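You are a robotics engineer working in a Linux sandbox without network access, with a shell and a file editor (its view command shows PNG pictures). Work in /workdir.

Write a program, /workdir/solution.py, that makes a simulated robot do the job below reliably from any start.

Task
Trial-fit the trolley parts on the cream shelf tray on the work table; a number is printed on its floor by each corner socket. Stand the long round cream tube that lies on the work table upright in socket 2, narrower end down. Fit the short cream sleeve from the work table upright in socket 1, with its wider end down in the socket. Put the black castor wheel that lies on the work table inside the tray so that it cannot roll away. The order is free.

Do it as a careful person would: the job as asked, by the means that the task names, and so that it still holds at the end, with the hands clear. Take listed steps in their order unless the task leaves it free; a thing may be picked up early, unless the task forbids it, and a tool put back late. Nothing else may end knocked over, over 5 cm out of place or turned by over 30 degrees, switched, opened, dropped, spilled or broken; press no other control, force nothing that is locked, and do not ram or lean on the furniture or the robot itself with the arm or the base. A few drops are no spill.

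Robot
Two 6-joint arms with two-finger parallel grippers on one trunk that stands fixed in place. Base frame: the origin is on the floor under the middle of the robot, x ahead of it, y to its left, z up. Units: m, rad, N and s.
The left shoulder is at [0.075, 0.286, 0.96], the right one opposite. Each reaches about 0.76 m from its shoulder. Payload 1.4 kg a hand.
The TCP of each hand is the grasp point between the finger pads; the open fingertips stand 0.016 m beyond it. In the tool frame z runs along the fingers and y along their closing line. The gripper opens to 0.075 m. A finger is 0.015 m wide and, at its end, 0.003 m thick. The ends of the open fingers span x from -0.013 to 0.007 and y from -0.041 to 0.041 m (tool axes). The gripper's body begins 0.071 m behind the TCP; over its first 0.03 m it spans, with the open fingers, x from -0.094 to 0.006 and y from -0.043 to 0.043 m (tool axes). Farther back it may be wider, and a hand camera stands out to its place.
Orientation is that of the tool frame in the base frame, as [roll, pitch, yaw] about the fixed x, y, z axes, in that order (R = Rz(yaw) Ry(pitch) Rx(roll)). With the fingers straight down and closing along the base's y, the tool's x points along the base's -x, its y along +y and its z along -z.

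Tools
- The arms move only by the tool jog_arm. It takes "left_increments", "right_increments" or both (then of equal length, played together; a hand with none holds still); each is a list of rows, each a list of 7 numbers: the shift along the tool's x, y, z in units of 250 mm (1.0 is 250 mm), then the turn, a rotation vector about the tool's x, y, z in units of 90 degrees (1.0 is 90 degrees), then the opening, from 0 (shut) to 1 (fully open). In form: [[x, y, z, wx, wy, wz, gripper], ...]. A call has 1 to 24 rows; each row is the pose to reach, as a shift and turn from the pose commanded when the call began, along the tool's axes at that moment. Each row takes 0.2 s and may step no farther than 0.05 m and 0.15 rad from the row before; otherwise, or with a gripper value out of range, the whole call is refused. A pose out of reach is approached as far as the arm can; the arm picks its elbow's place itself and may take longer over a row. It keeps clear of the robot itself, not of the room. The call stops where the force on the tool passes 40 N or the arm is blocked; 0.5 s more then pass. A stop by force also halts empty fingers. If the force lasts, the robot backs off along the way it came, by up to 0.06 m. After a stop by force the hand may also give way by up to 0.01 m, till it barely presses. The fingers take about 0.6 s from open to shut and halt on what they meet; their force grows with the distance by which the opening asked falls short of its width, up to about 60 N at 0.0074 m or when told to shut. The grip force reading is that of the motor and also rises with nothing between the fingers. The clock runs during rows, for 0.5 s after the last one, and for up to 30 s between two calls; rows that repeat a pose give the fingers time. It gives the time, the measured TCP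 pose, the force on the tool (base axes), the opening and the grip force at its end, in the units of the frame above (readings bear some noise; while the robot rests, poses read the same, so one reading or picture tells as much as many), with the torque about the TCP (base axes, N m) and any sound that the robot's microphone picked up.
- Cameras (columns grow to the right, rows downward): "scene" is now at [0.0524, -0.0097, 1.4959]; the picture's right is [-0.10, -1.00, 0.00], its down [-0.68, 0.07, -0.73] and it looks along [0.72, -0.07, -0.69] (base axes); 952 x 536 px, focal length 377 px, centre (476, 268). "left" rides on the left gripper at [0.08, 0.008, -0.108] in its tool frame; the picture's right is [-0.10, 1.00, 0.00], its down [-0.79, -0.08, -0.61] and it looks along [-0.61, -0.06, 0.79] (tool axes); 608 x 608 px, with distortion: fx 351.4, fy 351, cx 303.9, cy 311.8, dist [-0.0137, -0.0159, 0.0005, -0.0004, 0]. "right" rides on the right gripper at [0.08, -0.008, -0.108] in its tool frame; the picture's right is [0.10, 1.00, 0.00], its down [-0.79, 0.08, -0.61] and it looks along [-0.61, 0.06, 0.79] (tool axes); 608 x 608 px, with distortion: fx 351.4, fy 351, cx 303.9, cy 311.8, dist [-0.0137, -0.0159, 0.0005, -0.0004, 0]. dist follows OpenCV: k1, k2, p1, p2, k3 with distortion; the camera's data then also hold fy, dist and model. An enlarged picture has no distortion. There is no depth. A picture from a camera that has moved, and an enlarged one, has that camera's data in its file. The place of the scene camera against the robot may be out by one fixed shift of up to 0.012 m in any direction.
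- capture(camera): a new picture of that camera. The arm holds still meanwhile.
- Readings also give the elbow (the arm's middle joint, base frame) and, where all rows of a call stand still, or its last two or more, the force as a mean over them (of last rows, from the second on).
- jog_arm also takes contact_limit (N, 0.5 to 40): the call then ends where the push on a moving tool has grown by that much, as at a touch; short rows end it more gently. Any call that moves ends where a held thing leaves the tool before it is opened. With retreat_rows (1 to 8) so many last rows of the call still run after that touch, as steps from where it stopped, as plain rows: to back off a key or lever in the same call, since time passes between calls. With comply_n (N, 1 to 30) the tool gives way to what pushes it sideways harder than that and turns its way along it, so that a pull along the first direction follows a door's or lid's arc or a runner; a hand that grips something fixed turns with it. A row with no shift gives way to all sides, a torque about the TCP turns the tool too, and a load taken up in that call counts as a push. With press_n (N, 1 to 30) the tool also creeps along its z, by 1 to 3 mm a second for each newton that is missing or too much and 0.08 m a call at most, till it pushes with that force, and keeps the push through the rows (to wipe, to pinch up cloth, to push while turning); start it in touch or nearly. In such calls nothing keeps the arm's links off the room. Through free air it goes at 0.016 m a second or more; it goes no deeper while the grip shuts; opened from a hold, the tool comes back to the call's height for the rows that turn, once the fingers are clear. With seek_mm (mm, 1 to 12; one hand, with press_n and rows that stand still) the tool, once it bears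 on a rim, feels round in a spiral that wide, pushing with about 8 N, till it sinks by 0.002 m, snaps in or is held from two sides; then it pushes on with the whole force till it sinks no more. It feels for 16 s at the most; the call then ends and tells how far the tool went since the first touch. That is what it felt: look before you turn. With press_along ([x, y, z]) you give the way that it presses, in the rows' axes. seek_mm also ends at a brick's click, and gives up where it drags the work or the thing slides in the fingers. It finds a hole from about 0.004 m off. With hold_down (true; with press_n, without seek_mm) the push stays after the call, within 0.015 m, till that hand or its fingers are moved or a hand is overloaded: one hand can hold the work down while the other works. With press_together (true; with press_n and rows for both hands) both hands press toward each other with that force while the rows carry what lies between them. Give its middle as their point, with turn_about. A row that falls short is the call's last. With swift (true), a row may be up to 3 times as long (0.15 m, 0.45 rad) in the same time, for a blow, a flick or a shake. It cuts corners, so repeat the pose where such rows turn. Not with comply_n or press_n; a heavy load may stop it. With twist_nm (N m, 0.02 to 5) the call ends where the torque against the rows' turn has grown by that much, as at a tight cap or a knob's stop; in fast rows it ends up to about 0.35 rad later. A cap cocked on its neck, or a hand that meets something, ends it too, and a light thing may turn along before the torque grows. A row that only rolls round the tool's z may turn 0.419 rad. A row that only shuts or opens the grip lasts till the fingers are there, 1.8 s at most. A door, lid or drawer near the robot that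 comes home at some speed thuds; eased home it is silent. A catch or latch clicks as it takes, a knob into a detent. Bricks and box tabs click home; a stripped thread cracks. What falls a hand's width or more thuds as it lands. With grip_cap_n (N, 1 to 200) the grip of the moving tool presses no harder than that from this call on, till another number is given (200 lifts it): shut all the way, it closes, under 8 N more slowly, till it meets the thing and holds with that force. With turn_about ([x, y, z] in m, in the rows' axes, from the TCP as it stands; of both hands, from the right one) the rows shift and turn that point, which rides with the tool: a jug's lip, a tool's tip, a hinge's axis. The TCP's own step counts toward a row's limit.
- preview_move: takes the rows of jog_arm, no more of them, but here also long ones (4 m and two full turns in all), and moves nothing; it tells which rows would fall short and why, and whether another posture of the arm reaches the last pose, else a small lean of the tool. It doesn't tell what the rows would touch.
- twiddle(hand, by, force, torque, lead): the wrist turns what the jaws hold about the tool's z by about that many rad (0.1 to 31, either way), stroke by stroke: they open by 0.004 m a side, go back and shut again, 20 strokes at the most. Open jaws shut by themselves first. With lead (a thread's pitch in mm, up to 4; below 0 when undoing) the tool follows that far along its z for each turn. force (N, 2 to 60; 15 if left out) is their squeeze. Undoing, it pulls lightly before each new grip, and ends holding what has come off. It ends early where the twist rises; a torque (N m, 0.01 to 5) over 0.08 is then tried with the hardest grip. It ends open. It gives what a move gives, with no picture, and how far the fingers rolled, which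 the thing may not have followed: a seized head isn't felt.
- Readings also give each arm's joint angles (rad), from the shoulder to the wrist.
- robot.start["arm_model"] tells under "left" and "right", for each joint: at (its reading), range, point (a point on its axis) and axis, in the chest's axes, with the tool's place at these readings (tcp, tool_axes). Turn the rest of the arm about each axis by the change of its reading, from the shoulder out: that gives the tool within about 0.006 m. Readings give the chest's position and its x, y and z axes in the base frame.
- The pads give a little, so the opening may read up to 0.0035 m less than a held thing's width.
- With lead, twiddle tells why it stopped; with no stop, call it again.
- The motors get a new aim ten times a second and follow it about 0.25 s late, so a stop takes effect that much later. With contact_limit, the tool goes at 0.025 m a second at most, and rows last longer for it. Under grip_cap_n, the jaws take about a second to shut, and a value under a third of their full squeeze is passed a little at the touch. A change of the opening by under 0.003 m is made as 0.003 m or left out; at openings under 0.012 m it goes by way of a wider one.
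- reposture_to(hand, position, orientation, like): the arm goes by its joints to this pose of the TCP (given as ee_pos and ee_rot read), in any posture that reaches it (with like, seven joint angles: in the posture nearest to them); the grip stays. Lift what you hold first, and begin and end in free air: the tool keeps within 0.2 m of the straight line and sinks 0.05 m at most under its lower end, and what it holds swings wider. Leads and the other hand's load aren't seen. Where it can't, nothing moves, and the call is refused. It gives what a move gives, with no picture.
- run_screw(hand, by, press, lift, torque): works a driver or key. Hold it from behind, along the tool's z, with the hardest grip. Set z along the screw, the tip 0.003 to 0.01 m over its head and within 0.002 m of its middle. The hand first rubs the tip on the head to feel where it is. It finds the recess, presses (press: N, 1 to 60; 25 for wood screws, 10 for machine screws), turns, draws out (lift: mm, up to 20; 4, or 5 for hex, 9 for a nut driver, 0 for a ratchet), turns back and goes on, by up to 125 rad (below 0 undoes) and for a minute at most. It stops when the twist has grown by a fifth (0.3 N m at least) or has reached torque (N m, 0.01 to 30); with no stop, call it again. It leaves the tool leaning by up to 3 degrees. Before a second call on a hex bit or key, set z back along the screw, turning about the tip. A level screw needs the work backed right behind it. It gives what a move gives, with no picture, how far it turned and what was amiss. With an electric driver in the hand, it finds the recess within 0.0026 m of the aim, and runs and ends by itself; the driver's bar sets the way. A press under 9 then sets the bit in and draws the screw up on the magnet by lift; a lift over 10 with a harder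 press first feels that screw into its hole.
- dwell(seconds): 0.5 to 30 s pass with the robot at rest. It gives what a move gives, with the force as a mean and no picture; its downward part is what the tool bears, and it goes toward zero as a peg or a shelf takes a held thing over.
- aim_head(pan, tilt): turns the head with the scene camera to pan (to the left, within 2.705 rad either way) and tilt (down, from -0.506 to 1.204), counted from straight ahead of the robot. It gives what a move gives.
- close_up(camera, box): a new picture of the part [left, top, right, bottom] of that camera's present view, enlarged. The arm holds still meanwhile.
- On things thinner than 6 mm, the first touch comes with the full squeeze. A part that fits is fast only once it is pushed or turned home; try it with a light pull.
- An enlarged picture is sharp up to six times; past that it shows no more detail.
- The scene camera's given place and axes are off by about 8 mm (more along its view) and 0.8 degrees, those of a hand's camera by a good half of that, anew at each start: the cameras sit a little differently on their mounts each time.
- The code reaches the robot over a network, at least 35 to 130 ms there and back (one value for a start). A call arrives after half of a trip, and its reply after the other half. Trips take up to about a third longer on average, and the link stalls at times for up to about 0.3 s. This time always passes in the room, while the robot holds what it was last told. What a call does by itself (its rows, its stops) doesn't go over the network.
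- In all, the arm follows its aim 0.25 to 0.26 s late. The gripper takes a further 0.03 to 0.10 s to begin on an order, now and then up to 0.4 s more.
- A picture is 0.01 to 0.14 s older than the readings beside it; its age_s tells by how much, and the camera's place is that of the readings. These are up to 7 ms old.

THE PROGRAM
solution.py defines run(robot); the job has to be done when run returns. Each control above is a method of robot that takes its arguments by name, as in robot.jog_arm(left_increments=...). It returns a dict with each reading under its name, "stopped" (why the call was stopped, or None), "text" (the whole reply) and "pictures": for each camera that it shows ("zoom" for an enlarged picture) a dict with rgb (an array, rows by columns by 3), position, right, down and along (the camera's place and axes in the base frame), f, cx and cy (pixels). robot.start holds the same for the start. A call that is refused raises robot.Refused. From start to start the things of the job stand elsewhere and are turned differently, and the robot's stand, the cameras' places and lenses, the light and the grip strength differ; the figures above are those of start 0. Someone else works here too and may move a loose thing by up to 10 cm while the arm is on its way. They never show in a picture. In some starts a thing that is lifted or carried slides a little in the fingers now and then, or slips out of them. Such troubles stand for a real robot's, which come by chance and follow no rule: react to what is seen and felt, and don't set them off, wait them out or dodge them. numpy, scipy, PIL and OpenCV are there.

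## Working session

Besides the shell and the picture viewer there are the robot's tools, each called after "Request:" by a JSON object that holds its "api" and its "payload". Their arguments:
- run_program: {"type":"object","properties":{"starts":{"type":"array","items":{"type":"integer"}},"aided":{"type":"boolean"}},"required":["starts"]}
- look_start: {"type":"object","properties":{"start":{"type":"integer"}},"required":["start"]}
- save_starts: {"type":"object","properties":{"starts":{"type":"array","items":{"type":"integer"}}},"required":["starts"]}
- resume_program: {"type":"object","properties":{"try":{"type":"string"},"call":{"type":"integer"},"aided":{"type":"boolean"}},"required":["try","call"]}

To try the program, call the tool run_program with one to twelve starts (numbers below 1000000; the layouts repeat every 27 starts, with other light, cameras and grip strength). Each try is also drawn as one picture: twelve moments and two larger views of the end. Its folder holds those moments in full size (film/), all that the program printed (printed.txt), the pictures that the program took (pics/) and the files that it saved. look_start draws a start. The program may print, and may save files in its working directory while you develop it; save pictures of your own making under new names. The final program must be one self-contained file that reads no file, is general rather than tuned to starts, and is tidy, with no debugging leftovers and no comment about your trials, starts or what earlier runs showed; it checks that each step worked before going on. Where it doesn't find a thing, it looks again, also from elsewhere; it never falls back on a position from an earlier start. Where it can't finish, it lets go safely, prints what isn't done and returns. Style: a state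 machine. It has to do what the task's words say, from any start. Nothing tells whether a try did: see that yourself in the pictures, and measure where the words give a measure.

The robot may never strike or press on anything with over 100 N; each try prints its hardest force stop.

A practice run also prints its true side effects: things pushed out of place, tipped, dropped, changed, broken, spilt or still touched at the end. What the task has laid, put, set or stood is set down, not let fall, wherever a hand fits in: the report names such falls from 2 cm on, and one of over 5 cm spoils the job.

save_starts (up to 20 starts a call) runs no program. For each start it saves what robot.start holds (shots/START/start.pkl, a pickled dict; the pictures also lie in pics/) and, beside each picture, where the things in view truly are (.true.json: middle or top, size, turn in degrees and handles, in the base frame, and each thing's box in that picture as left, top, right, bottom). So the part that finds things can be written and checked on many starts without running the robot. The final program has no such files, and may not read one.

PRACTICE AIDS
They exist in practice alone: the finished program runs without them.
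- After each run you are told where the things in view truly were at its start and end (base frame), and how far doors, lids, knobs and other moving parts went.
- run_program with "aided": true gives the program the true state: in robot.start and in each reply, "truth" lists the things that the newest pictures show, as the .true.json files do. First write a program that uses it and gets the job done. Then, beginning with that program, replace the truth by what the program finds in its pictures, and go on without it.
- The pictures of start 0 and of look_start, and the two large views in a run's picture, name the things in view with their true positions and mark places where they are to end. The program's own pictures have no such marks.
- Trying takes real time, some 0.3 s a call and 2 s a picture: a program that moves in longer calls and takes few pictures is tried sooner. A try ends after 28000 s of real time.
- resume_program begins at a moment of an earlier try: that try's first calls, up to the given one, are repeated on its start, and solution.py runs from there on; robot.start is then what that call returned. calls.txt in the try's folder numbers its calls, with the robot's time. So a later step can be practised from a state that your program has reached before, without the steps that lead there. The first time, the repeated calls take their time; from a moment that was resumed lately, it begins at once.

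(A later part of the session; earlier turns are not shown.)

```bash
cd /workdir/dev; wc -l src/*.py devtail.py; cat build.sh; cat src/00_head.py src/10_shapes.py src/20_vision.py
```

```text
   65 src/00_head.py
  210 src/10_shapes.py
  239 src/20_vision.py
  268 src/30_survey.py
  136 src/40_kinematics.py
  220 src/50_plan.py
  224 src/60_arm.py
  355 src/70_job.py
   48 devtail.py
 1765 total
#!/bin/bash
# build.sh [final]
cd /workdir/dev
if [ "$1" = final ]; then cat src/*.py | grep -v '#DBG' > ../solution.py; else cat src/*.py devtail.py > ../solution.py; fi
python -m py_compile ../solution.py && wc -l ../solution.py
"""Trial-fit the trolley parts on the shelf tray.

The head camera surveys the table before every step. The step is planned from that survey, and the
camera on the working hand guides each grasp and each fit. All things are found by fitting the
outlines of their shapes to edges in the pictures.
"""
import contextlib
import itertools
from dataclasses import dataclass, field, replace
from enum import Enum, auto

import cv2
import numpy as np
from scipy.optimize import least_squares
from scipy.spatial.transform import Rotation

TABLE = 0.76
FLOOR = TABLE + 0.011
RIM = TABLE + 0.045
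SOCKET_DEPTH = 0.02
SNUG_DEPTH = 0.016  # a tube slides in this far; the rest takes a firm push
UP = np.array([0.0, 0.0, 1.0])
FLAT = np.array([1.0, 1.0, 0.0])


def norm(v):
    return np.linalg.norm(v, axis=-1)


def unit(v):
    return v / np.maximum(norm(v), 1e-12)[..., None]


def turn_by(vector):
    vector = np.asarray(vector, float)
    return Rotation.from_rotvec(vector.reshape(-1, 3)).as_matrix().reshape(*vector.shape, 3)


def turn_about(axis, angle):
    """Rotation about the x (0), y (1) or z (2) axis; `angle` may be an array."""
    return turn_by(np.multiply.outer(angle, np.eye(3)[axis]))


def turn_vector(rotation):
    return Rotation.from_matrix(rotation).as_rotvec()


def angle_between(a, b):
    return np.arctan2(norm(np.cross(a, b)), a @ b)


def turn_onto(a, b):
    """The smallest rotation that takes direction a to direction b."""
    return turn_by(unit(np.cross(a, b) + np.cross(a, [6e-10, 8e-10, 0.0])) * angle_between(a, b))


def leaning(heading, lean):
    """A frame whose z leans from the vertical toward `heading`, with its x pointing downhill."""
    return turn_about(2, heading) @ turn_about(1, lean)


def circle(count):
    return np.arange(count) * 2 * np.pi / count


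# ---------------------------------------------------------------- shapes of the things

def slab_distance(a, b):
    """Signed distance to a region bounded in two ways, from the signed distances to each bound."""
    return np.hypot(np.maximum(a, 0), np.maximum(b, 0)) + np.minimum(np.maximum(a, b), 0)


def ring_edges(radius, height, polarity, count=36):
    """Points, tangents and polarity on a circle; polarity 1 means darker inside, seen from above."""
    angle = circle(count)
    c, s, zero = np.cos(angle), np.sin(angle), np.zeros(count)
    return np.stack([radius * c, radius * s, zero + height], 1), np.stack([-s, c, zero], 1), zero + polarity


def line_edges(start, end, polarity=0):
    way = np.subtract(end, start)
    count = int(np.clip(norm(way) / 0.0015, 6, 110))
    along = (np.arange(count)[:, None] + 0.5) / count
    return start + along * way, np.tile(unit(way), (count, 1)), np.full(count, polarity)


def side_edges(radius, low, high, eye):
    """The two outlines of a cylinder about z."""
    spread = np.arccos(min(radius / max(np.hypot(eye[0], eye[1]), 1e-6), 1.0))
    sides = [np.arctan2(eye[1], eye[0]) + s * spread for s in (-1, 1)]
    feet = [np.array([radius * np.cos(a), radius * np.sin(a), 0.0]) for a in sides]
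    return [line_edges(foot + (low + 0.0012) * UP, foot + (high - 0.0012) * UP) for foot in feet]


def gather(pieces):
    groups = np.concatenate([np.full(len(piece[0]), i) for i, piece in enumerate(pieces)])
    return (*(np.concatenate(column) for column in zip(*pieces)), groups)


class Shape:
    bulge = 0.0  # how far pieces that the shape leaves out may stand out of it
    faint = 0.04  # the least contrast of its edges
    play = 0.0  # how far its edges may be from where the shape has them


class Round(Shape):
    """A stack of cylinders (radius, from, to) about z, with circles (radius, height, polarity) that show as edges."""

    def __init__(self, name, barrels, rings=()):
        self.name, self.barrels, self.rings = name, barrels, rings
        self.length = barrels[-1][2]
        self.radius = max(barrel[0] for barrel in barrels)
        low, high = barrels[0][1] + self.radius, self.length - self.radius
        self.spine = np.linspace(low, max(low, high), 2 + int(self.length / 0.025))[:, None] * UP
        self.skin = np.vstack([ring_edges(radius, height, 0, 16)[0] for radius, low, high in barrels
                               for height in np.linspace(low, high, 2 + int((high - low) / 0.008))])

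    def distance(self, p):
        r = np.hypot(p[..., 0], p[..., 1])
        return np.min([slab_distance(r - radius, np.abs(p[..., 2] - (low + high) / 2) - (high - low) / 2)
                       for radius, low, high in self.barrels], 0)

    def edges(self, eye):
        pieces = [ring_edges(radius, height, polarity * np.sign(eye[2] - height))
                  for radius, height, polarity in self.rings
                  if not polarity or abs(eye[2] - height) > 0.25 * norm(eye[:2])]
        for barrel in self.barrels:
            pieces += side_edges(*barrel, eye)
        return gather(pieces)


class Wheel(Round):
    """A black twin wheel about its middle, with a white ring on each face. Its hood and stem are left out."""
    bulge, faint, play = 0.02, 0.15, 0.001

    def edges(self, eye):
        near = np.sign(eye[2])
        pieces = [ring_edges(self.radius, -near * 0.016, near), *side_edges(self.radius, -0.018, 0.018, eye)]
        if abs(eye[2]) > self.length + 0.15 * norm(eye[:2]):
            pieces += [ring_edges(0.0222, near * 0.0213, -near), ring_edges(0.0155, near * 0.0213, near)]
        else:
            pieces += [ring_edges(self.radius, near * self.length, 0)]
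        return gather(pieces)


POST = Round("long tube", ((0.0156, 0, 0.02), (0.0175, 0.02, 0.34)),
             ((0.0156, 0, 0), (0.0138, 0, 1), (0.0175, 0.02, 0), (0.0175, 0.34, 0)))
SLEEVE = Round("short sleeve", ((0.0156, 0.0005, 0.0335), (0.0129, 0.0335, 0.0535)),
               ((0.0156, 0.0005, 0), (0.0156, 0.0335, 0), (0.0129, 0.0535, 0), (0.0117, 0.0535, 1)))
CASTOR = Wheel("castor wheel", ((0.0252, -0.021, 0.021),))
SOCKET_NUMBER = {SLEEVE: 1, POST: 2}


class Tray(Shape):
    """The tray about the middle of its rim, or about one socket, whose edges alone are then used."""
    CORNERS = np.array([[-0.165, -0.25, 0], [0.165, -0.25, 0], [0.165, 0.25, 0], [-0.165, 0.25, 0]])
    WALLS = np.linspace(CORNERS, np.roll(CORNERS, 1, 0), 10, endpoint=False).reshape(-1, 3)
    BORE, MOUTH, CHAMFER, BOSS, WALL = 0.0162, 0.0171, 0.0012, 0.021, 0.0083

    def __init__(self, corner=None):
        self.corners = range(4) if corner is None else [corner]
        self.about = np.zeros(3) if corner is None else self.CORNERS[corner]

    def outline(self, p):
        """Level distance from the line through the four sockets, negative inside."""
        beyond = np.abs(p + self.about) - self.CORNERS[2]
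        return slab_distance(beyond[..., 0], beyond[..., 1])

    def distance(self, p):
        r = norm((np.abs(p + self.about) - self.CORNERS[2])[..., :2])
        z, outline = p[..., 2], self.outline(p)
        wall = np.hypot(outline - self.WALL, np.maximum(z + self.WALL + 0.001, 0)) - self.WALL
        boss = slab_distance(r - self.BOSS + 0.001, z + 0.001) - 0.001
        solid = np.minimum(np.minimum(wall, boss), slab_distance(outline, z - FLOOR + RIM))
        bore = np.maximum(r - self.BORE - np.maximum(z + self.CHAMFER, 0), -SOCKET_DEPTH - z)
        return np.maximum(solid, -bore)

    def edges(self, eye):
        pieces = []
        for place in self.CORNERS[self.corners] - self.about:
            own = [ring_edges(self.MOUTH, 0, 1, 48), ring_edges(self.BORE, -self.CHAMFER, 1, 48),
                   ring_edges(0.0207, -0.0004, 0), *side_edges(self.BOSS, -0.03, -0.001, eye - place)]
            pieces += [(points + place, *rest) for points, *rest in own]
        return gather(pieces)


class Fingers(Shape):
    """The two fingers in the tool frame, `gap` apart."""
    OUTLINE = np.array([[-46.2, 0.7, -40.0], [-18.7, 0.7, 2.0], [-5.0, 0.7, 16.9], [6.0, 0.7, 15.6],
                        [6.0, 3.1, 15.0], [6.0, 8.0, -12.0], [6.0, 23.0, -48.0]]) / 1000

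    def __init__(self, gap):
        self.outlines = [(self.OUTLINE + [0, gap / 2, 0]) * [1, side, 1] for side in (-1, 1)]

    def distance(self, p):
        return np.ones(p.shape[:-1])

    def edges(self, eye):
        return gather([line_edges(a, b, polarity) for outline, polarity in zip(self.outlines, (1, -1))
                       for a, b in zip(outline, outline[1:])])


@dataclass
class Body:
    """A shape at a place; `support` tells for each group of its edges how well the pictures showed it."""
    shape: object
    origin: np.ndarray
    rotation: np.ndarray
    support: dict = field(default_factory=dict)

    @property
    def axis(self):
        return self.rotation[:, 2]

    @property
    def quality(self):
        return float(np.mean(list(self.support.values()))) if self.support else 0.0

    @property
    def lean(self):
        return angle_between(self.axis, UP)

    @property
    def heading(self):
        return np.arctan2(self.axis[1], self.axis[0])

    def local(self, points):
        return (points - self.origin) @ self.rotation

    def world(self, points):
        return points @ self.rotation.T + self.origin

    def distance(self, points):
        return self.shape.distance(self.local(points))

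    def moved(self, shift, turn=np.eye(3), about=None):
        about = self.origin if about is None else about
        return Body(self.shape, about + turn @ (self.origin - about) + shift, turn @ self.rotation, self.support)

    def inside(self, frame):
        """This body as seen from the frame of another."""
        return Body(self.shape, frame.local(self.origin), frame.rotation.T @ self.rotation, self.support)

    def carried_by(self, frame):
        """The reverse of `inside`."""
        return Body(self.shape, frame.world(self.origin), frame.rotation @ self.rotation, self.support)

    def turn_to(self, other):
        return turn_vector(other.rotation @ self.rotation.T)

    def toward(self, other, share):
        return self.moved(share * (other.origin - self.origin), turn_by(share * self.turn_to(other)))


def pose(origin, rotation):
    return Body(None, np.array(origin, float), rotation)


def socket_of(tray, corner):
    return Body(Tray(corner), tray.world(Tray.CORNERS[corner]), tray.rotation)


def seated(shape, socket, depth=SOCKET_DEPTH):
    return Body(shape, socket.origin - depth * UP, np.eye(3))


def ground_under(tray, points):
    return np.where(tray.shape.outline(tray.local(points)) < 0, FLOOR, TABLE)


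def rest_height(shape, lean):
    """Height of a part's origin over the ground that it rests on, with its axis leaning by `lean`."""
    return max(radius * np.sin(lean) - height * np.cos(lean) for radius, *ends in shape.barrels for height in ends)


# ---------------------------------------------------------------- pictures and edge fitting

RAY_STEPS = np.geomspace(0.0006, 0.1, 22)
WINDOWS = (0.003, 0.002, 0.0012, 0.0008, 0.0005)  # how far edges are sought in each round of a fit
FINE_WINDOWS = (0.001, 0.0006, 0.0004, 0.0003, 0.0002)


class View:
    """One picture with the camera's geometry."""

    def __init__(self, picture):
        self.rgb = np.asarray(picture["rgb"])[..., :3].astype(np.float32)
        u, _, vt = np.linalg.svd(np.array([picture[k] for k in ("right", "down", "along")], float))
        self.axes = u @ vt
        self.eye = np.array(picture["position"], float)
        self.focal = np.array([picture["f"], picture.get("fy", picture["f"])], float)
        self.centre = np.array([picture["cx"], picture["cy"]], float) - 0.5
        self.dist = np.array(picture.get("dist", np.zeros(5)), float)
        self.size = np.array(self.rgb.shape[1::-1])
        self.cache = {}

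    def shift_frame(self, old, new):
        """Move the camera as it goes along with a frame from one place to another."""
        self.eye = new.world(old.local(self.eye))
        self.axes = self.axes @ old.rotation @ new.rotation.T
        return self

    @property
    def camera(self):
        return pose(self.eye, self.axes.T)

    def project(self, points):
        local = (np.asarray(points) - self.eye) @ self.axes.T
        flat = local[..., :2] / np.maximum(local[..., 2:], 1e-3)
        x, y = flat[..., 0], flat[..., 1]
        r2 = np.minimum(x * x + y * y, 2.0)
        k1, k2, p1, p2, k3 = self.dist
        gain = 1 + r2 * (k1 + r2 * (k2 + r2 * k3))
        bent = np.stack([x * gain + 2 * p1 * x * y + p2 * (r2 + 2 * x * x),
                         y * gain + 2 * p2 * x * y + p1 * (r2 + 2 * y * y)], -1)
        return bent * self.focal + self.centre

    def ray(self, pixel):
        """Direction through a pixel, scaled to unit depth."""
        flat = (np.asarray(pixel, float) - self.centre) / self.focal
        r2 = np.sum(flat * flat, -1, keepdims=True)
        flat = flat / (1 + r2 * (self.dist[0] + r2 * self.dist[1]))
        return flat @ self.axes[:2] + self.axes[2]

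    def on_level(self, pixel, height):
        ray = self.ray(pixel)
        return self.eye + ray * ((height - self.eye[2]) / np.minimum(ray[..., 2:], -1e-3))

    def depth(self, point):
        return (point - self.eye) @ self.axes[2]

    def pixels_per_metre(self, point):
        return self.focal[0] / max(self.depth(point), 0.03)

    def shows(self, points):
        pixels = self.project(points)
        return np.all((pixels >= 3) & (pixels < self.size - 3), -1) & (self.depth(points) > 0.02)

    def tones(self, blur):
        """Brightness and two colour differences, smoothed."""
        key = ("tones", round(blur, 1))
        if key not in self.cache:
            mix = np.array([[0.33, 0.5, 0.17], [0.8, 0.0, -0.8], [0.6, -0.6, 0.0]], np.float32)
            self.cache[key] = cv2.GaussianBlur(self.rgb @ mix.T, (0, 0), key[1])
        return self.cache[key]

    def edge_maps(self, step):
        """For 16 directions, how clearly an edge runs across them, on a grid of `step` pixels."""
        key = ("edges", step)
        if key not in self.cache:
            tones = self.tones(0.6 * step + 0.3)[::step, ::step]
            level = tones[..., :1] + 25
            gx = cv2.Sobel(tones, cv2.CV_32F, 1, 0, scale=0.125) / level
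            gy = cv2.Sobel(tones, cv2.CV_32F, 0, 1, scale=0.125) / level
            whole = np.sqrt((gx * gx + gy * gy).sum(-1)) + 0.015
            plain, rising = [], []
            for angle in np.arange(16) * np.pi / 8:
                across = gx * np.float32(np.cos(angle)) + gy * np.float32(np.sin(angle))
                size = np.sqrt((across * across).sum(-1))
                ahead, behind = (cv2.warpAffine(size, np.array([[1, 0, s * np.cos(angle)], [0, 1, s * np.sin(angle)]]),
                                                size.shape[::-1], borderMode=cv2.BORDER_REPLICATE) for s in (-2.5, 2.5))
                clear = np.maximum(size - 0.8 * np.minimum(ahead, behind), 0) / whole * (size / whole)
                plain.append(clear)
                rising.append(clear * (across[..., 0] > 0))
            self.cache[key] = plain, rising
        return self.cache[key]


class HandView(View):
    """A picture from a hand's camera in the tool frame; the gripper hides what lies behind it."""
    BODY = np.array(list(itertools.product((-0.094, 0.007), (-0.075, 0.075), (-0.06, -0.09))))

    def __init__(self, picture, camera, gap):
        super().__init__(picture)
        self.eye, self.axes, self.gap = camera.origin, camera.rotation.T, gap
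        fingers = [np.vstack([outline, outline[[0, -1]] - 0.025 * UP]) for outline in Fingers(gap).outlines]
        self.behind_fingers, self.behind_body = self.cover(fingers), self.cover([self.BODY])

    def cover(self, solids):
        mask = np.zeros(self.rgb.shape[:2], np.uint8)
        for corners in solids:
            hull = cv2.convexHull(self.project(corners).astype(np.int32))
            cv2.fillConvexPoly(mask, hull, 1)
            cv2.polylines(mask, [hull], True, 1, int(0.003 * self.pixels_per_metre(np.zeros(3))))
        return mask > 0

    def shows(self, points):
        u, v = np.clip(self.project(points), 0, self.size - 1).astype(int).T
        aside = np.abs(points[:, 1]) > self.gap / 2 - 0.003
        return super().shows(points) & ~self.behind_body[v, u] & ~(self.behind_fingers[v, u] & aside)


def sample(image, pixels):
    pixels = pixels.astype(np.float32)
    return cv2.remap(image, pixels[..., 0], pixels[..., 1], cv2.INTER_LINEAR, borderMode=cv2.BORDER_REPLICATE)


def visible_edges(view, body, blockers=()):
    """Edge points of a body that the camera can see: place, pixel, normal, polarity and group."""
    eye = body.local(view.eye)
    points, tangents, polarity, group = body.shape.edges(eye)
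    points, tangents = body.world(points), tangents @ body.rotation.T
    pixels = view.project(points)
    along = view.project(points + 1e-4 * tangents) - pixels
    length = np.linalg.norm(along, axis=1)
    keep = view.shows(points) & (length > 0.15e-4 * view.pixels_per_metre(body.origin))
    rays = points[:, None] + unit(view.eye - points)[:, None] * RAY_STEPS[:, None]
    keep &= body.distance(rays).min(1) > -2e-4
    for other in blockers:
        keep &= other.distance(rays).min(1) > 1e-3
    normals = np.stack([-along[:, 1], along[:, 0]], 1) / np.maximum(length, 1e-9)[:, None]
    return points[keep], pixels[keep], normals[keep], polarity[keep], group[keep]


def match(view, guesses, reach, blockers=(), grain=0.0015, level=False):
    """Slide the outline of each guess over the picture by up to `reach` metres; best first.

    A guess keeps its distance from the camera, or with `level` its height.
    """
    scale = view.pixels_per_metre(guesses[0].origin)
    step = max(1, round(scale * grain))
    n = int(np.ceil(reach * scale / step))
    maps = [[cv2.copyMakeBorder(m, n, n + 1, n, n + 1, cv2.BORDER_CONSTANT, value=0.15) for m in kind]
            for kind in view.edge_maps(step)]
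    offsets = np.arange(-n, n + 1) / n
    pull = 0.04 * (offsets[:, None] ** 2 + offsets ** 2).astype(np.float32)
    found = []
    for guess in guesses:
        points, pixels, normals, polarity, group = visible_edges(view, guess, blockers)
        if len(points) < 12:
            continue
        turn = np.arctan2(normals[:, 1], normals[:, 0]) + np.pi * (polarity < 0)
        bins = np.round(turn * 8 / np.pi).astype(int) % 16
        weights = 1 / np.sqrt(np.bincount(group)[group] + 4.0)
        total = np.zeros_like(pull)
        for (u, v), b, signed, w in zip(np.round(pixels / step).astype(int), bins, polarity != 0, weights):
            cv2.scaleAdd(maps[int(signed)][b][v:v + 2 * n + 1, u:u + 2 * n + 1], w, total, total)
        total = total / weights.sum() - pull
        v, u = np.unravel_index(total.argmax(), total.shape)
        middle = points.mean(0)
        pixel = view.project(middle) + step * np.array([u - n, v - n])
        there = view.on_level(pixel, middle[2]) if level else view.eye + view.ray(pixel) * view.depth(middle)
        found.append((float(total[v, u]), guess.moved(there - middle)))
    return [body for _, body in sorted(found, key=lambda item: -item[0])]


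def find_edges(view, pixels, normals, polarity, window):
    """Offset along each normal to the likeliest edge within `window` pixels, and its contrast."""
    blur = float(np.clip(window / 5, 0.7, 3.0))
    offsets = np.linspace(-1.3 * window - 1, 1.3 * window + 1, 41)
    spacing = offsets[1] - offsets[0]
    line = pixels[:, None] + normals[:, None] * offsets[:, None]
    tangent = normals[:, None, ::-1] * [1, -1]
    profile = sum(sample(view.tones(blur), line + t * tangent) for t in (-2.4, -1.2, 0, 1.2, 2.4)) / 5
    slope = np.gradient(profile, spacing, axis=1)
    size = np.linalg.norm(slope, axis=2)
    size = np.where(polarity[:, None] * slope[..., 0] < 0, 0.2 * size, size)
    peak = (size[:, 1:-1] >= size[:, :-2]) & (size[:, 1:-1] > size[:, 2:])
    rating = peak * size[:, 1:-1] * np.exp(-(offsets[1:-1] / window) ** 2)
    rows, best = np.arange(len(pixels)), rating.argmax(1) + 1
    before, at, after = (size[rows, best + d] for d in (-1, 0, 1))
    offset = offsets[best] + spacing * np.clip(0.5 * (before - after) / np.minimum(before - 2 * at + after, -1e-6), -1, 1)
    contrast = (rating.max(1) > 0) * (at - 0.7 * np.quantile(size, 0.25, axis=1))
    return offset, contrast * 2.5 * np.hypot(blur, 0.7) / (profile[rows, best, 0] + 25)


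def fit(views, body, shift_sd, turn_sd, blockers=(), windows=WINDOWS):
    """Move a body until its edges lie on those in the pictures. Sets its `support` per edge group."""
    prior = 1 / np.concatenate([np.broadcast_to(shift_sd, 3), np.broadcast_to(turn_sd, 3)]) ** 2
    travelled = np.zeros(6)
    for window in windows:
        rows = []
        for view in views:
            points, pixels, normals, polarity, group = visible_edges(view, body, blockers)
            if len(points) == 0:
                continue
            wide = max(max(window, 2 * body.shape.play) * view.pixels_per_metre(points.mean(0)), 1.5)
            offset, contrast = find_edges(view, pixels, normals, polarity, wide)
            slide = np.stack([np.sum((view.project(points + 1e-5 * e) - pixels) * normals, 1) for e in np.eye(3)], 1) / 1e-5
            jacobian = np.hstack([slide, np.cross(points - body.origin, slide)])
            rows.append((jacobian / wide, offset / wide, contrast, group))
        if not rows:
            break
        jacobian, offset, contrast, group = (np.concatenate(column) for column in zip(*rows))
        trust = contrast ** 2 / (contrast ** 2 + 1.5 * body.shape.faint ** 2)
        change = np.zeros(6)
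        for width in (1.0, 0.6, 0.35, 0.25):
            miss = offset - jacobian @ change
            weight = trust / (1 + (miss / width) ** 2) / 0.7 ** 2
            change = np.linalg.solve(jacobian.T @ (jacobian * weight[:, None]) + np.diag(prior),
                                     jacobian.T @ (weight * offset) - prior * travelled)
        travelled += change
        body = body.moved(change[:3], turn_by(change[3:]))
        hit = np.clip(contrast / body.shape.faint, 0, 1) ** 2 * np.exp(-((offset - jacobian @ change) / 0.5) ** 2)
        hit *= min(len(hit) / 60, 1)
        body.support = {int(g): float(hit[group == g].mean()) for g in np.unique(group) if (group == g).sum() >= 4}
    return body


def sharpened(views, body, blockers):
    """A found body fitted more finely to an enlarged picture."""
    return replace(fit(views, body, 0.003, 0.03, blockers, FINE_WINDOWS), support=body.support)


def best_of(bodies, least=0.0):
    return max((body for body in bodies if body and body.quality > least), key=lambda body: body.quality, default=None)


def locate(views, guesses, reach, shift_sd, turn_sd, blockers=(), tries=4, grain=0.0015, level=False):
    """Match the guesses in the first picture, fit the best of them to all pictures and return the winner, if any."""
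    matches = match(views[0], guesses, reach, blockers, grain, level)[:tries]
    return best_of(fit(views, body, shift_sd, turn_sd, blockers) for body in matches)
```

```bash
cd /workdir/dev; cat src/30_survey.py src/40_kinematics.py
```

```text
# ---------------------------------------------------------------- the survey with the head camera

CELL = 0.004
GRID = np.dstack([*np.meshgrid(np.arange(0.0, 1.3, CELL), np.arange(-1.0, 1.0, CELL))])
DIGIT_PLACE = np.array([0.131, 0.216, FLOOR - RIM])
DIGIT_STROKES = {  # in millimetres
    1: [(-4.5, 4.3), (0, 7.5), (0, -7.3), (-5, -7.3), (5.3, -7.3)],
    2: [(-4.3, 4), (-3, 6.8), (0, 7.5), (3.2, 6.6), (4.2, 4), (3, 1), (-4.5, -6), (-4.5, -7.3), (5, -7.3)],
    3: [(-4.3, 4.6), (-2.5, 7), (1, 7.4), (4, 5.5), (3.5, 2), (-0.5, 0.3), (3.8, -1.3), (4.5, -4.7), (2, -7.3),
        (-2, -7.3), (-4.7, -4.5)],
    4: [(3, -8), (3, 7.5), (1.5, 7.5), (-5.5, -3.5), (6, -3.5)],
}
REST_LEANS = {SLEEVE: (0, np.pi / 2, np.pi), CASTOR: (0, 0.25, 0.5, 0.8, 1.15, np.pi / 2)}
SEEN, SURE = 0.52, 0.68  # qualities from which a fit counts, and from which no better one is sought
NEARBY = np.hypot(GRID[..., 0], np.abs(GRID[..., 1]) - 0.3) < 1.0


def at_height(flat, height):
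    return np.concatenate([flat, np.full((*flat.shape[:-1], 1), height)], -1)


def grown(mask, by):
    """A mask on the grid widened by `by` metres, or narrowed if that is negative."""
    size = 2 * round(abs(by) / CELL) + 1
    kernel = cv2.getStructuringElement(cv2.MORPH_ELLIPSE, (size, size))
    return (cv2.dilate if by > 0 else cv2.erode)(mask.astype(np.uint8), kernel) > 0


def oblongs(evidence, length, width, count, least):
    """Middles and headings of the oblongs that the evidence on the grid fills best, with little around them."""
    half = np.ceil((np.hypot(length, width) / 2 + 0.03) / CELL)
    x, y = np.meshgrid(*[np.arange(-half, half + 1) * CELL] * 2)
    headings = circle(int(600 * abs(length - width)) + 2) / 2
    scores = []
    for heading in headings:
        c, s = np.cos(heading), np.sin(heading)
        beyond = np.maximum(np.abs(x * c + y * s) - length / 2, np.abs(y * c - x * s) - width / 2)
        inner, around = beyond < 0, (beyond > 0.012) & (beyond < 0.028)
        scores.append(cv2.filter2D(evidence.astype(np.float32), -1, inner / inner.sum() - around / around.sum()))
    best, which = np.max(scores, 0) * NEARBY, np.argmax(scores, 0)
    found = []
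    while len(found) < count and best.max() > least:
        cell = np.unravel_index(best.argmax(), best.shape)
        found.append((GRID[cell], headings[which[cell]]))
        best[norm(GRID - GRID[cell]) < 0.05] = 0
    return found


def digit_scores(view, tray, corner):
    """How like each digit the print by a socket is, whichever way up it stands."""
    span = np.arange(-36, 37) * 0.0005
    middle = DIGIT_PLACE * np.append(np.sign(Tray.CORNERS[corner, :2]), 1)
    points = tray.world(at_height(np.dstack(np.meshgrid(span, -span)), 0) + middle)
    ink = -sample(view.tones(1.0)[..., 0], view.project(points))
    scores = {}
    for digit, stroke in DIGIT_STROKES.items():
        drawn = np.zeros((45, 45), np.float32)
        cv2.polylines(drawn, [np.round(np.multiply(stroke, (2, -2)) + 22).astype(np.int32)], False, 1.0, 5)
        drawn = cv2.GaussianBlur(drawn, (0, 0), 1.0)
        scores[digit] = max(cv2.matchTemplate(ink, np.rot90(drawn, k).copy(), cv2.TM_CCOEFF_NORMED).max()
                            for k in range(4))
    return scores


class TopView:
    """A wide picture laid out on the grid, sorted by colour against the table's."""

    def __init__(self, view):
        points = at_height(GRID, TABLE + 0.02)
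        logs = np.log(sample(cv2.GaussianBlur(view.rgb, (0, 0), 0.6), view.project(points)) + 6)
        shown = view.shows(points)
        ahead = shown & (np.abs(GRID[..., 0] - 0.55) < 0.3) & (np.abs(GRID[..., 1]) < 0.7)
        tones = np.dstack([logs.mean(2), logs[..., 0] - logs[..., 2], logs[..., 1] - logs[..., 0]])
        light, warmth, green = np.moveaxis(tones - np.median(tones[ahead], 0), 2, 0)
        self.cream = shown & (((warmth > 0.09) & (warmth < 0.6) & (green > -0.25) & (light > -0.6)) | (light > 0.3))
        self.dark = grown(grown(shown & (light < -0.6), 0.008), -0.008)
        self.bare = shown & (np.abs(warmth) < 0.09) & (np.abs(green) < 0.09) & (np.abs(light) < 0.5)


@dataclass
class Scene:
    """What one survey found: the tray, the corner of each number, the parts, and the bare table on the grid."""
    tray: Body
    corners: dict
    parts: dict
    bare: np.ndarray

    def socket(self, number):
        return socket_of(self.tray, self.corners[number])

    def others(self, shape):
        return [self.tray] + [body for key, body in self.parts.items() if key is not shape]

    def rides(self, body):
        return self.tray.shape.outline(self.tray.local(body.origin)) < 0.01

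    def with_tray_at(self, tray):
        parts = {shape: body.inside(self.tray).carried_by(tray) if self.rides(body) else body
                 for shape, body in self.parts.items()}
        return replace(self, tray=tray, parts=parts)


class Surveyor:
    """Finds the tray, its numbers and the parts. The level tray also shows how the camera's mount is off."""

    def __init__(self, robot):
        self.robot = robot
        self.mount = self.wide = self.tray = self.corners = self.empty_tray = None
        self.zooms = {}

    def view(self, picture):
        view = View(picture)
        return view.shift_frame(view.camera, self.mount.carried_by(view.camera)) if self.mount else view

    def zoom(self, point):
        half = np.array([80, 45])
        middle = np.clip(self.wide.project(point), half, self.wide.size - half - 1).astype(int)
        box = tuple(int(v) for v in (*(middle - half), *(middle + half)))
        if box not in self.zooms:
            self.zooms[box] = self.robot.close_up(camera="scene", box=list(box))["pictures"]["zoom"]
        return self.view(self.zooms[box])

    def survey(self, pan, tilt, expected):
        """Look at the table; `expected` tells where parts were last known to be. None if the tray isn't seen."""
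        self.robot.aim_head(pan=pan, tilt=tilt)
        picture = self.robot.capture(camera="scene")["pictures"]["scene"]
        self.wide, self.zooms = self.view(picture), {}
        if not self.find_tray():
            return None
        self.wide = self.view(picture)
        top = TopView(self.wide)
        tray_area = self.tray_area()
        cream = (top.cream & ~tray_area) | (self.changes_on_tray() & tray_area & ~grown(top.dark, 0.012))
        parts = {}
        for shape, evidence in ((CASTOR, top.dark), (POST, cream), (SLEEVE, cream)):
            if shape is SLEEVE and POST in parts:
                evidence = evidence & ~self.area_of(parts[POST], 0.006)
            body = self.find_part(shape, evidence, expected.get(shape), [self.tray, *parts.values()])
            if body:
                parts[shape] = body
        bare = top.bare | tray_area
        for body in parts.values():
            bare |= self.area_of(body, 0.02)
        return Scene(self.tray, self.corners, parts, grown(grown(bare, 0.008), -0.008))

    def find_tray(self):
        found = oblongs(TopView(self.wide).cream, 0.54, 0.37, 1, 0.4)
        if not found:
            return False
        (middle, heading), = found
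        tray = Body(Tray(), np.append(middle, RIM), turn_about(2, heading - np.pi / 2))
        if self.tray and tray.rotation[:, 0] @ self.tray.rotation[:, 0] < 0:
            tray = tray.moved(0, turn_about(2, np.pi))
        views = [self.zoom(place - 0.015 * UP) for place in tray.world(Tray.CORNERS)]
        sockets = [locate([view], [socket_of(tray, i)], 0.05, 0.003, 0.005, level=True) for i, view in enumerate(views)]
        seen = [i for i, socket in enumerate(sockets) if socket and socket.quality > SEEN]
        if len(seen) < (2 if self.mount else 4):
            return False
        slack = 0.05 if self.mount else 1.0
        spread = np.array([0.03, 0.03, 0.015 * slack, 0.02 * slack, 0.02 * slack, 0.1])
        bearings = unit(np.array([sockets[i].origin for i in seen]) - self.wide.eye)

        def misses(x):
            places = tray.moved(x[:3], turn_by(x[3:])).world(Tray.CORNERS[seen])
            return np.append((unit(places - self.wide.eye) - bearings) / 0.0005, x / spread)

        x = least_squares(misses, np.zeros(6), x_scale=spread).x
        tray = fit(views, tray.moved(x[:3], turn_by(x[3:])), spread[:3], spread[3:])
        if tray.quality < 0.4:
            return False
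        if not self.corners and not self.read_numbers(views, tray):
            return False
        level = tray.moved(0, turn_onto(tray.axis, UP), None if self.mount else self.wide.eye)
        self.tray = level.moved((RIM - level.origin[2]) * UP)
        if not self.mount:
            given = self.wide.camera
            self.mount = given.inside(tray).carried_by(self.tray).inside(given)
        return True

    def read_numbers(self, views, tray):
        scores = [digit_scores(view, tray, corner) for corner, view in enumerate(views)]
        orders = sorted((sum(own[digit] for own, digit in zip(scores, order)), order)
                        for order in itertools.permutations(DIGIT_STROKES))
        if orders[-1][0] > max(2.4, orders[-2][0] + 0.1):
            self.corners = {digit: corner for corner, digit in enumerate(orders[-1][1])}
        return bool(self.corners)

    def seen_at(self, height):
        """The points at a height that the camera sees in each cell of the grid."""
        rays = at_height(GRID, TABLE + 0.02) - self.wide.eye
        return self.wide.eye + rays * (height - self.wide.eye[2]) / rays[..., 2:]

    def tray_area(self):
        outlines = [Tray().outline(self.tray.local(self.seen_at(height))) for height in (TABLE, RIM)]
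        return np.minimum(*outlines) < 0.026

    def area_of(self, body, margin):
        rays = unit(self.seen_at(TABLE) - self.wide.eye)
        gaps = [norm(np.cross(rays, ball - self.wide.eye)) for ball in body.world(body.shape.spine)]
        return np.min(gaps, 0) < body.shape.radius + margin

    def changes_on_tray(self):
        """Cells in which the fine shading differs from that in the first picture of the tray."""
        self.empty_tray = self.empty_tray or (self.wide, self.tray)
        points = self.tray.local(self.seen_at(TABLE + 0.03))
        now, before = (np.log(sample(view.tones(0.8)[..., 0], view.project(tray.world(points))) + 6)
                       for view, tray in ((self.wide, self.tray), self.empty_tray))
        change = now - before
        change -= cv2.GaussianBlur(change, (0, 0), 0.04 / CELL)
        return grown(grown(np.abs(change) > 0.05, 0.016), -0.016)

    def find_part(self, shape, evidence, expected, blockers):
        best = None
        for bodies in self.sightings(shape, evidence, expected, blockers):
            best = best_of([best, *filter(self.rests, bodies)])
            log("   cand", shape.name, [(round(b.quality, 2), self.rests(b)) for b in sorted(bodies, key=lambda b: -b.quality)[:2]], lvl=2)  #DBG
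            if best and best.quality > (0.6 if expected and norm(best.origin - expected.origin) < 0.01 else SURE):
                break
        return best_of([best], SEEN)

    def rests(self, body):
        """Whether a body touches the table or the tray without sinking into them."""
        skin = body.world(body.shape.skin)
        return -0.006 < min(self.tray.distance(skin).min(), skin[:, 2].min() - TABLE) < 0.01

    def sightings(self, shape, evidence, expected, blockers):
        """Fits where the part was last known, wherever the wide picture hints at it, and in its socket."""
        if expected:
            yield self.examine([expected], blockers)
        size = (0.34, 0.036) if shape is POST else (0.045, 0.045)
        for middle, heading in oblongs(evidence, *size, 5, 0.2):
            spot = np.append(middle, TABLE + 0.02)
            if shape is POST:
                yield [body for turn in (0, np.pi) for body in self.examine(self.lying(spot, heading + turn), blockers)]
            else:
                yield self.examine(self.resting(shape, spot), blockers)
        if shape in SOCKET_NUMBER:
            yield self.examine([seated(shape, socket_of(self.tray, self.corners[SOCKET_NUMBER[shape]]))], blockers)

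    def resting(self, shape, spot):
        """Guesses at a small part, in all the ways it can rest."""
        ground = ground_under(self.tray, spot)
        guesses = [Body(shape, spot * FLAT + (ground + rest_height(shape, lean)) * UP, leaning(heading, lean))
                   for lean in REST_LEANS[shape] for heading in circle(1 + int(24 * np.sin(lean)))]
        return [body.moved((spot - body.world(shape.spine).mean(0)) * FLAT) for body in guesses]

    def lying(self, spot, heading):
        """Guesses at the long tube, lying flat, propped up at one end, or across the tray's rim."""
        guesses = []
        for slope, rise in ((0, 0), (-0.1, 0.017), (0.1, 0.017), (-0.2, 0.034), (0.2, 0.034), (0, 0.043)):
            middle = self.wide.on_level(self.wide.project(spot), spot[2] + rise)
            frames = leaning(heading + np.array([0, -0.03, 0.03]), np.pi / 2 - slope)
            guesses += [Body(POST, middle - POST.length / 2 * frame[:, 2], frame) for frame in frames]
        return guesses

    def examine(self, guesses, blockers):
        """Fit the likeliest guesses in an enlarged picture; for the long tube, in one of each end."""
        spine = guesses[0].world(guesses[0].shape.spine)
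        if guesses[0].shape is not POST:
            view = self.zoom(spine.mean(0))
            matches = match(view, guesses, 0.035, blockers, level=True)[:8] + guesses[:1]
            return [fit([view], body, (0.01, 0.01, 0.003), 0.1, blockers) for body in matches]
        views = [self.zoom(end) for end in spine[[0, -1]]]
        matches = match(views[0], guesses, 0.05, blockers, level=True)[:4] + guesses[:1]
        return [fit(views, fit(views[:1], body, 0.01, 0.05, blockers), 0.01, 0.05, blockers, (0.008, 0.005, *WINDOWS))
                for body in matches]


# ---------------------------------------------------------------- the arms' geometry

SHOULDER, UPPER_ARM, FOREARM, FOREARM_BEND, WRIST = 0.02, 0.264, 0.2523, 0.2402, 0.074
WRIST_TO_TCP = np.array([0.044, 0.0, 0.1663])
JOINT_LOW = np.array([-2.583, -1.536, 0.035, -1.536, 0.035, -2.059])
JOINT_HIGH = np.array([3.019, 2.059, 3.054, 1.536, 3.107, 2.059])
JOINT_PACE = np.array([17.0, 17.0, 12.0, 8.0, 8.0, 8.0])  # rows for each radian
JOINT_STIFFNESS = np.array([80.0, 80.0, 80.0, 10.0, 10.0, 10.0])  # N m for each radian
FULL_GAP = 0.075
STAND_MARGIN = 0.02
# Balls (x, y, z, radius) in the tool frame that cover one finger, from its inner face, and the rest of the hand.
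FINGER_BALLS = np.array([[3, 1, 12, 4], [-7, 1, 12, 4], [0, 3, -4, 5], [-15, 2, -4, 4], [-2, 6, -22, 7],
                         [-27, 3, -22, 5], [-5, 11, -42, 11], [-40, 6, -42, 7], [-8, 11, -64, 13],
                         [-58, 8, -64, 10]]) / 1000
HAND_BALLS = np.array([[-12, -27, -89, 18], [-12, 27, -89, 18], [-76, -27, -89, 18], [-76, 0, -89, 18],
                       [-76, 27, -89, 18], [-44, 0, -112, 41], [-44, 0, -166, 45], [45, 0, -128, 10],
                       [89, 0, -120, 24]]) / 1000


def hand_balls(gap):
    fingers = FINGER_BALLS + [0, gap / 2, 0, 0]
    return np.vstack([fingers, fingers * [1, -1, 1, 1], HAND_BALLS])


def placed(points, origins, rotations):
    """Points (n, 3) of a frame, for many places of that frame."""
    return points @ np.swapaxes(rotations, -1, -2) + origins[..., None, :]


def pointing(heading, tilt):
    """Tool axes with the fingers leaning from straight down toward `heading`, and a level closing line."""
    return leaning(heading, np.pi - tilt)


class Linkage:
    """Forward and inverse kinematics of one arm, for many poses at once."""

    def __init__(self, name, side):
        self.name, self.side = name, side
        self.base = np.array([0.06, -0.3 * side, 0.96])
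        heading = -1.8 * side
        self.rest = pose(self.base + turn_about(2, heading) @ [0.24, 0, 0.06], pointing(heading, 0.1))

    def forward(self, joints):
        """TCP, tool axes, and points along the forearm."""
        swing, shoulder, elbow, pitch, yaw, roll = np.moveaxis(joints, -1, 0)
        heading = self.side * swing
        hand = leaning(heading, shoulder + elbow + pitch)
        at_elbow = (self.base + SHOULDER * turn_about(2, heading)[..., 0]
                    + UPPER_ARM * leaning(heading, shoulder)[..., 2])
        forearm = FOREARM * leaning(heading, shoulder + elbow - FOREARM_BEND)[..., 2]
        axes = hand @ turn_about(0, self.side * (yaw - np.pi / 2)) @ turn_about(2, self.side * roll)
        tcp = at_elbow + forearm + WRIST * hand[..., 2] + axes @ WRIST_TO_TCP
        return tcp, axes, at_elbow[..., None, :] + np.linspace(0, 1, 5)[:, None] * forearm[..., None, :]

    def solve(self, tcp, axes):
        """Joint angles, and the slack in metres that the reach and the joints' ranges leave."""
        x, y, z = np.moveaxis(tcp - axes @ WRIST_TO_TCP - self.base, -1, 0)
        heading = np.arctan2(y, x)
        c, s = np.cos(heading)[..., None], np.sin(heading)[..., None]
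        outward, across = c * axes[..., 0, :] + s * axes[..., 1, :], c * axes[..., 1, :] - s * axes[..., 0, :]
        pitch = np.arctan2(outward[..., 2], axes[..., 2, 2]) % (2 * np.pi)
        yaw, roll = -np.arcsin(np.clip(across[..., 2], -1, 1)), np.arctan2(across[..., 0], across[..., 1])
        out, up = np.hypot(x, y) - SHOULDER - WRIST * np.sin(pitch), z - WRIST * np.cos(pitch)
        bend = np.arccos(np.clip((out ** 2 + up ** 2 - UPPER_ARM ** 2 - FOREARM ** 2) / (2 * UPPER_ARM * FOREARM), -1, 1))
        shoulder = np.arctan2(out, up) - np.arctan2(FOREARM * np.sin(bend), UPPER_ARM + FOREARM * np.cos(bend))
        elbow = bend + FOREARM_BEND
        joints = np.stack([self.side * heading, shoulder, elbow, pitch - shoulder - elbow,
                           np.pi / 2 + self.side * yaw, self.side * roll], -1)
        in_range = np.minimum(joints - JOINT_LOW, JOINT_HIGH - joints).min(-1)
        limits = [UPPER_ARM + FOREARM - np.hypot(out, up), 0.12 * in_range, 0.12 * (1.15 - np.abs(yaw))]
        return joints, np.min(limits, 0)


LINKAGES = (Linkage("left", -1), Linkage("right", 1))


def room_around(points, obstacles):
    """Distance to the obstacles and to the space that the robot keeps free around its stand."""
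    x, y, z = np.moveaxis(points, -1, 0)
    beam = slab_distance(slab_distance(x - 0.155, np.abs(y) - 0.405), z - 0.905)
    shoulders = slab_distance(np.hypot(x - 0.06, np.abs(y) - 0.3) - 0.06, np.abs(z - 0.95) - 0.07)
    column = np.hypot(x + 0.05, y) - 0.1
    stand = [beam - STAND_MARGIN, shoulders, column]
    return np.min(stand + [body.distance(points) - body.shape.bulge for body in obstacles], 0)


def hand_room(tcp, axes, gap, obstacles):
    """Least clearance of the hand. The fingertips may come closer to the ground than to anything else."""
    balls = hand_balls(gap)
    points = placed(balls[:, :3], tcp, axes)
    leeway = np.where(balls[:, 2] > -0.01, 0.012, 0.0)
    ground = ground_under(obstacles[0], points)
    walls = room_around(np.maximum(points, (ground + 0.02)[..., None] * UP + [-9, -9, 0]), obstacles)
    return (np.minimum(points[..., 2] - ground + leeway, walls) - balls[:, 3]).min(-1)


def route(linkage, start, end, gap, obstacles, held=None):
    """Tool poses along a way through joint space that keeps the arm and its load clear, or None."""
    def variants(here, other):
        yield linkage.solve(here.origin, here.rotation)[0]
        for rise, draw_in in ((0.06, 0), (0.12, 0), (0.08, 0.1), (0.2, 0.1)):
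            origin = here.origin + rise * UP - draw_in * unit((here.origin - linkage.base) * FLAT)
            joints, slack = linkage.solve(origin, here.rotation)
            if slack > 0.005:
                yield joints
        yield np.append(linkage.solve(here.origin, here.rotation)[0][0], linkage.solve(other.origin, other.rotation)[0][1:])

    def room(joints):
        tcp, axes, forearm = linkage.forward(joints)
        least = np.minimum(hand_room(tcp, axes, gap, obstacles), room_around(forearm, obstacles).min(-1) - 0.045)
        if held:
            load = placed(held.world(held.shape.spine), tcp, axes)
            to_arm = norm(load[:, :, None] - forearm[:, None]).min(-1) - 0.03
            around = np.min([room_around(load, obstacles), load[..., 2] - TABLE, to_arm], 0)
            least = np.minimum(least, around.min(-1) - held.shape.radius - held.shape.bulge)
        return least

    starts, ends = list(variants(start, end)), list(variants(end, start))
    wanted = min(0.035, 0.9 * room(np.array([starts[0], ends[0]])).min() - 0.002)
    ways = []
    for a, b in itertools.product(starts, ends):
        stops = [starts[0], a, b, ends[0]]
        legs = [np.linspace(p, q, int(np.ceil(np.abs(q - p) @ JOINT_PACE)) + 1)[1:] for p, q in zip(stops, stops[1:])]
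        ways.append(np.vstack([*legs, ends[0]]))
    ways.sort(key=len)
    best, best_room = None, min(0.005, wanted - 0.005)
    for way in ways:
        least = room(way).min()
        if least > best_room:
            best, best_room = way, least
        if least >= wanted:
            break
    return None if best is None else [pose(*frame) for frame in zip(*linkage.forward(best)[:2])]
```

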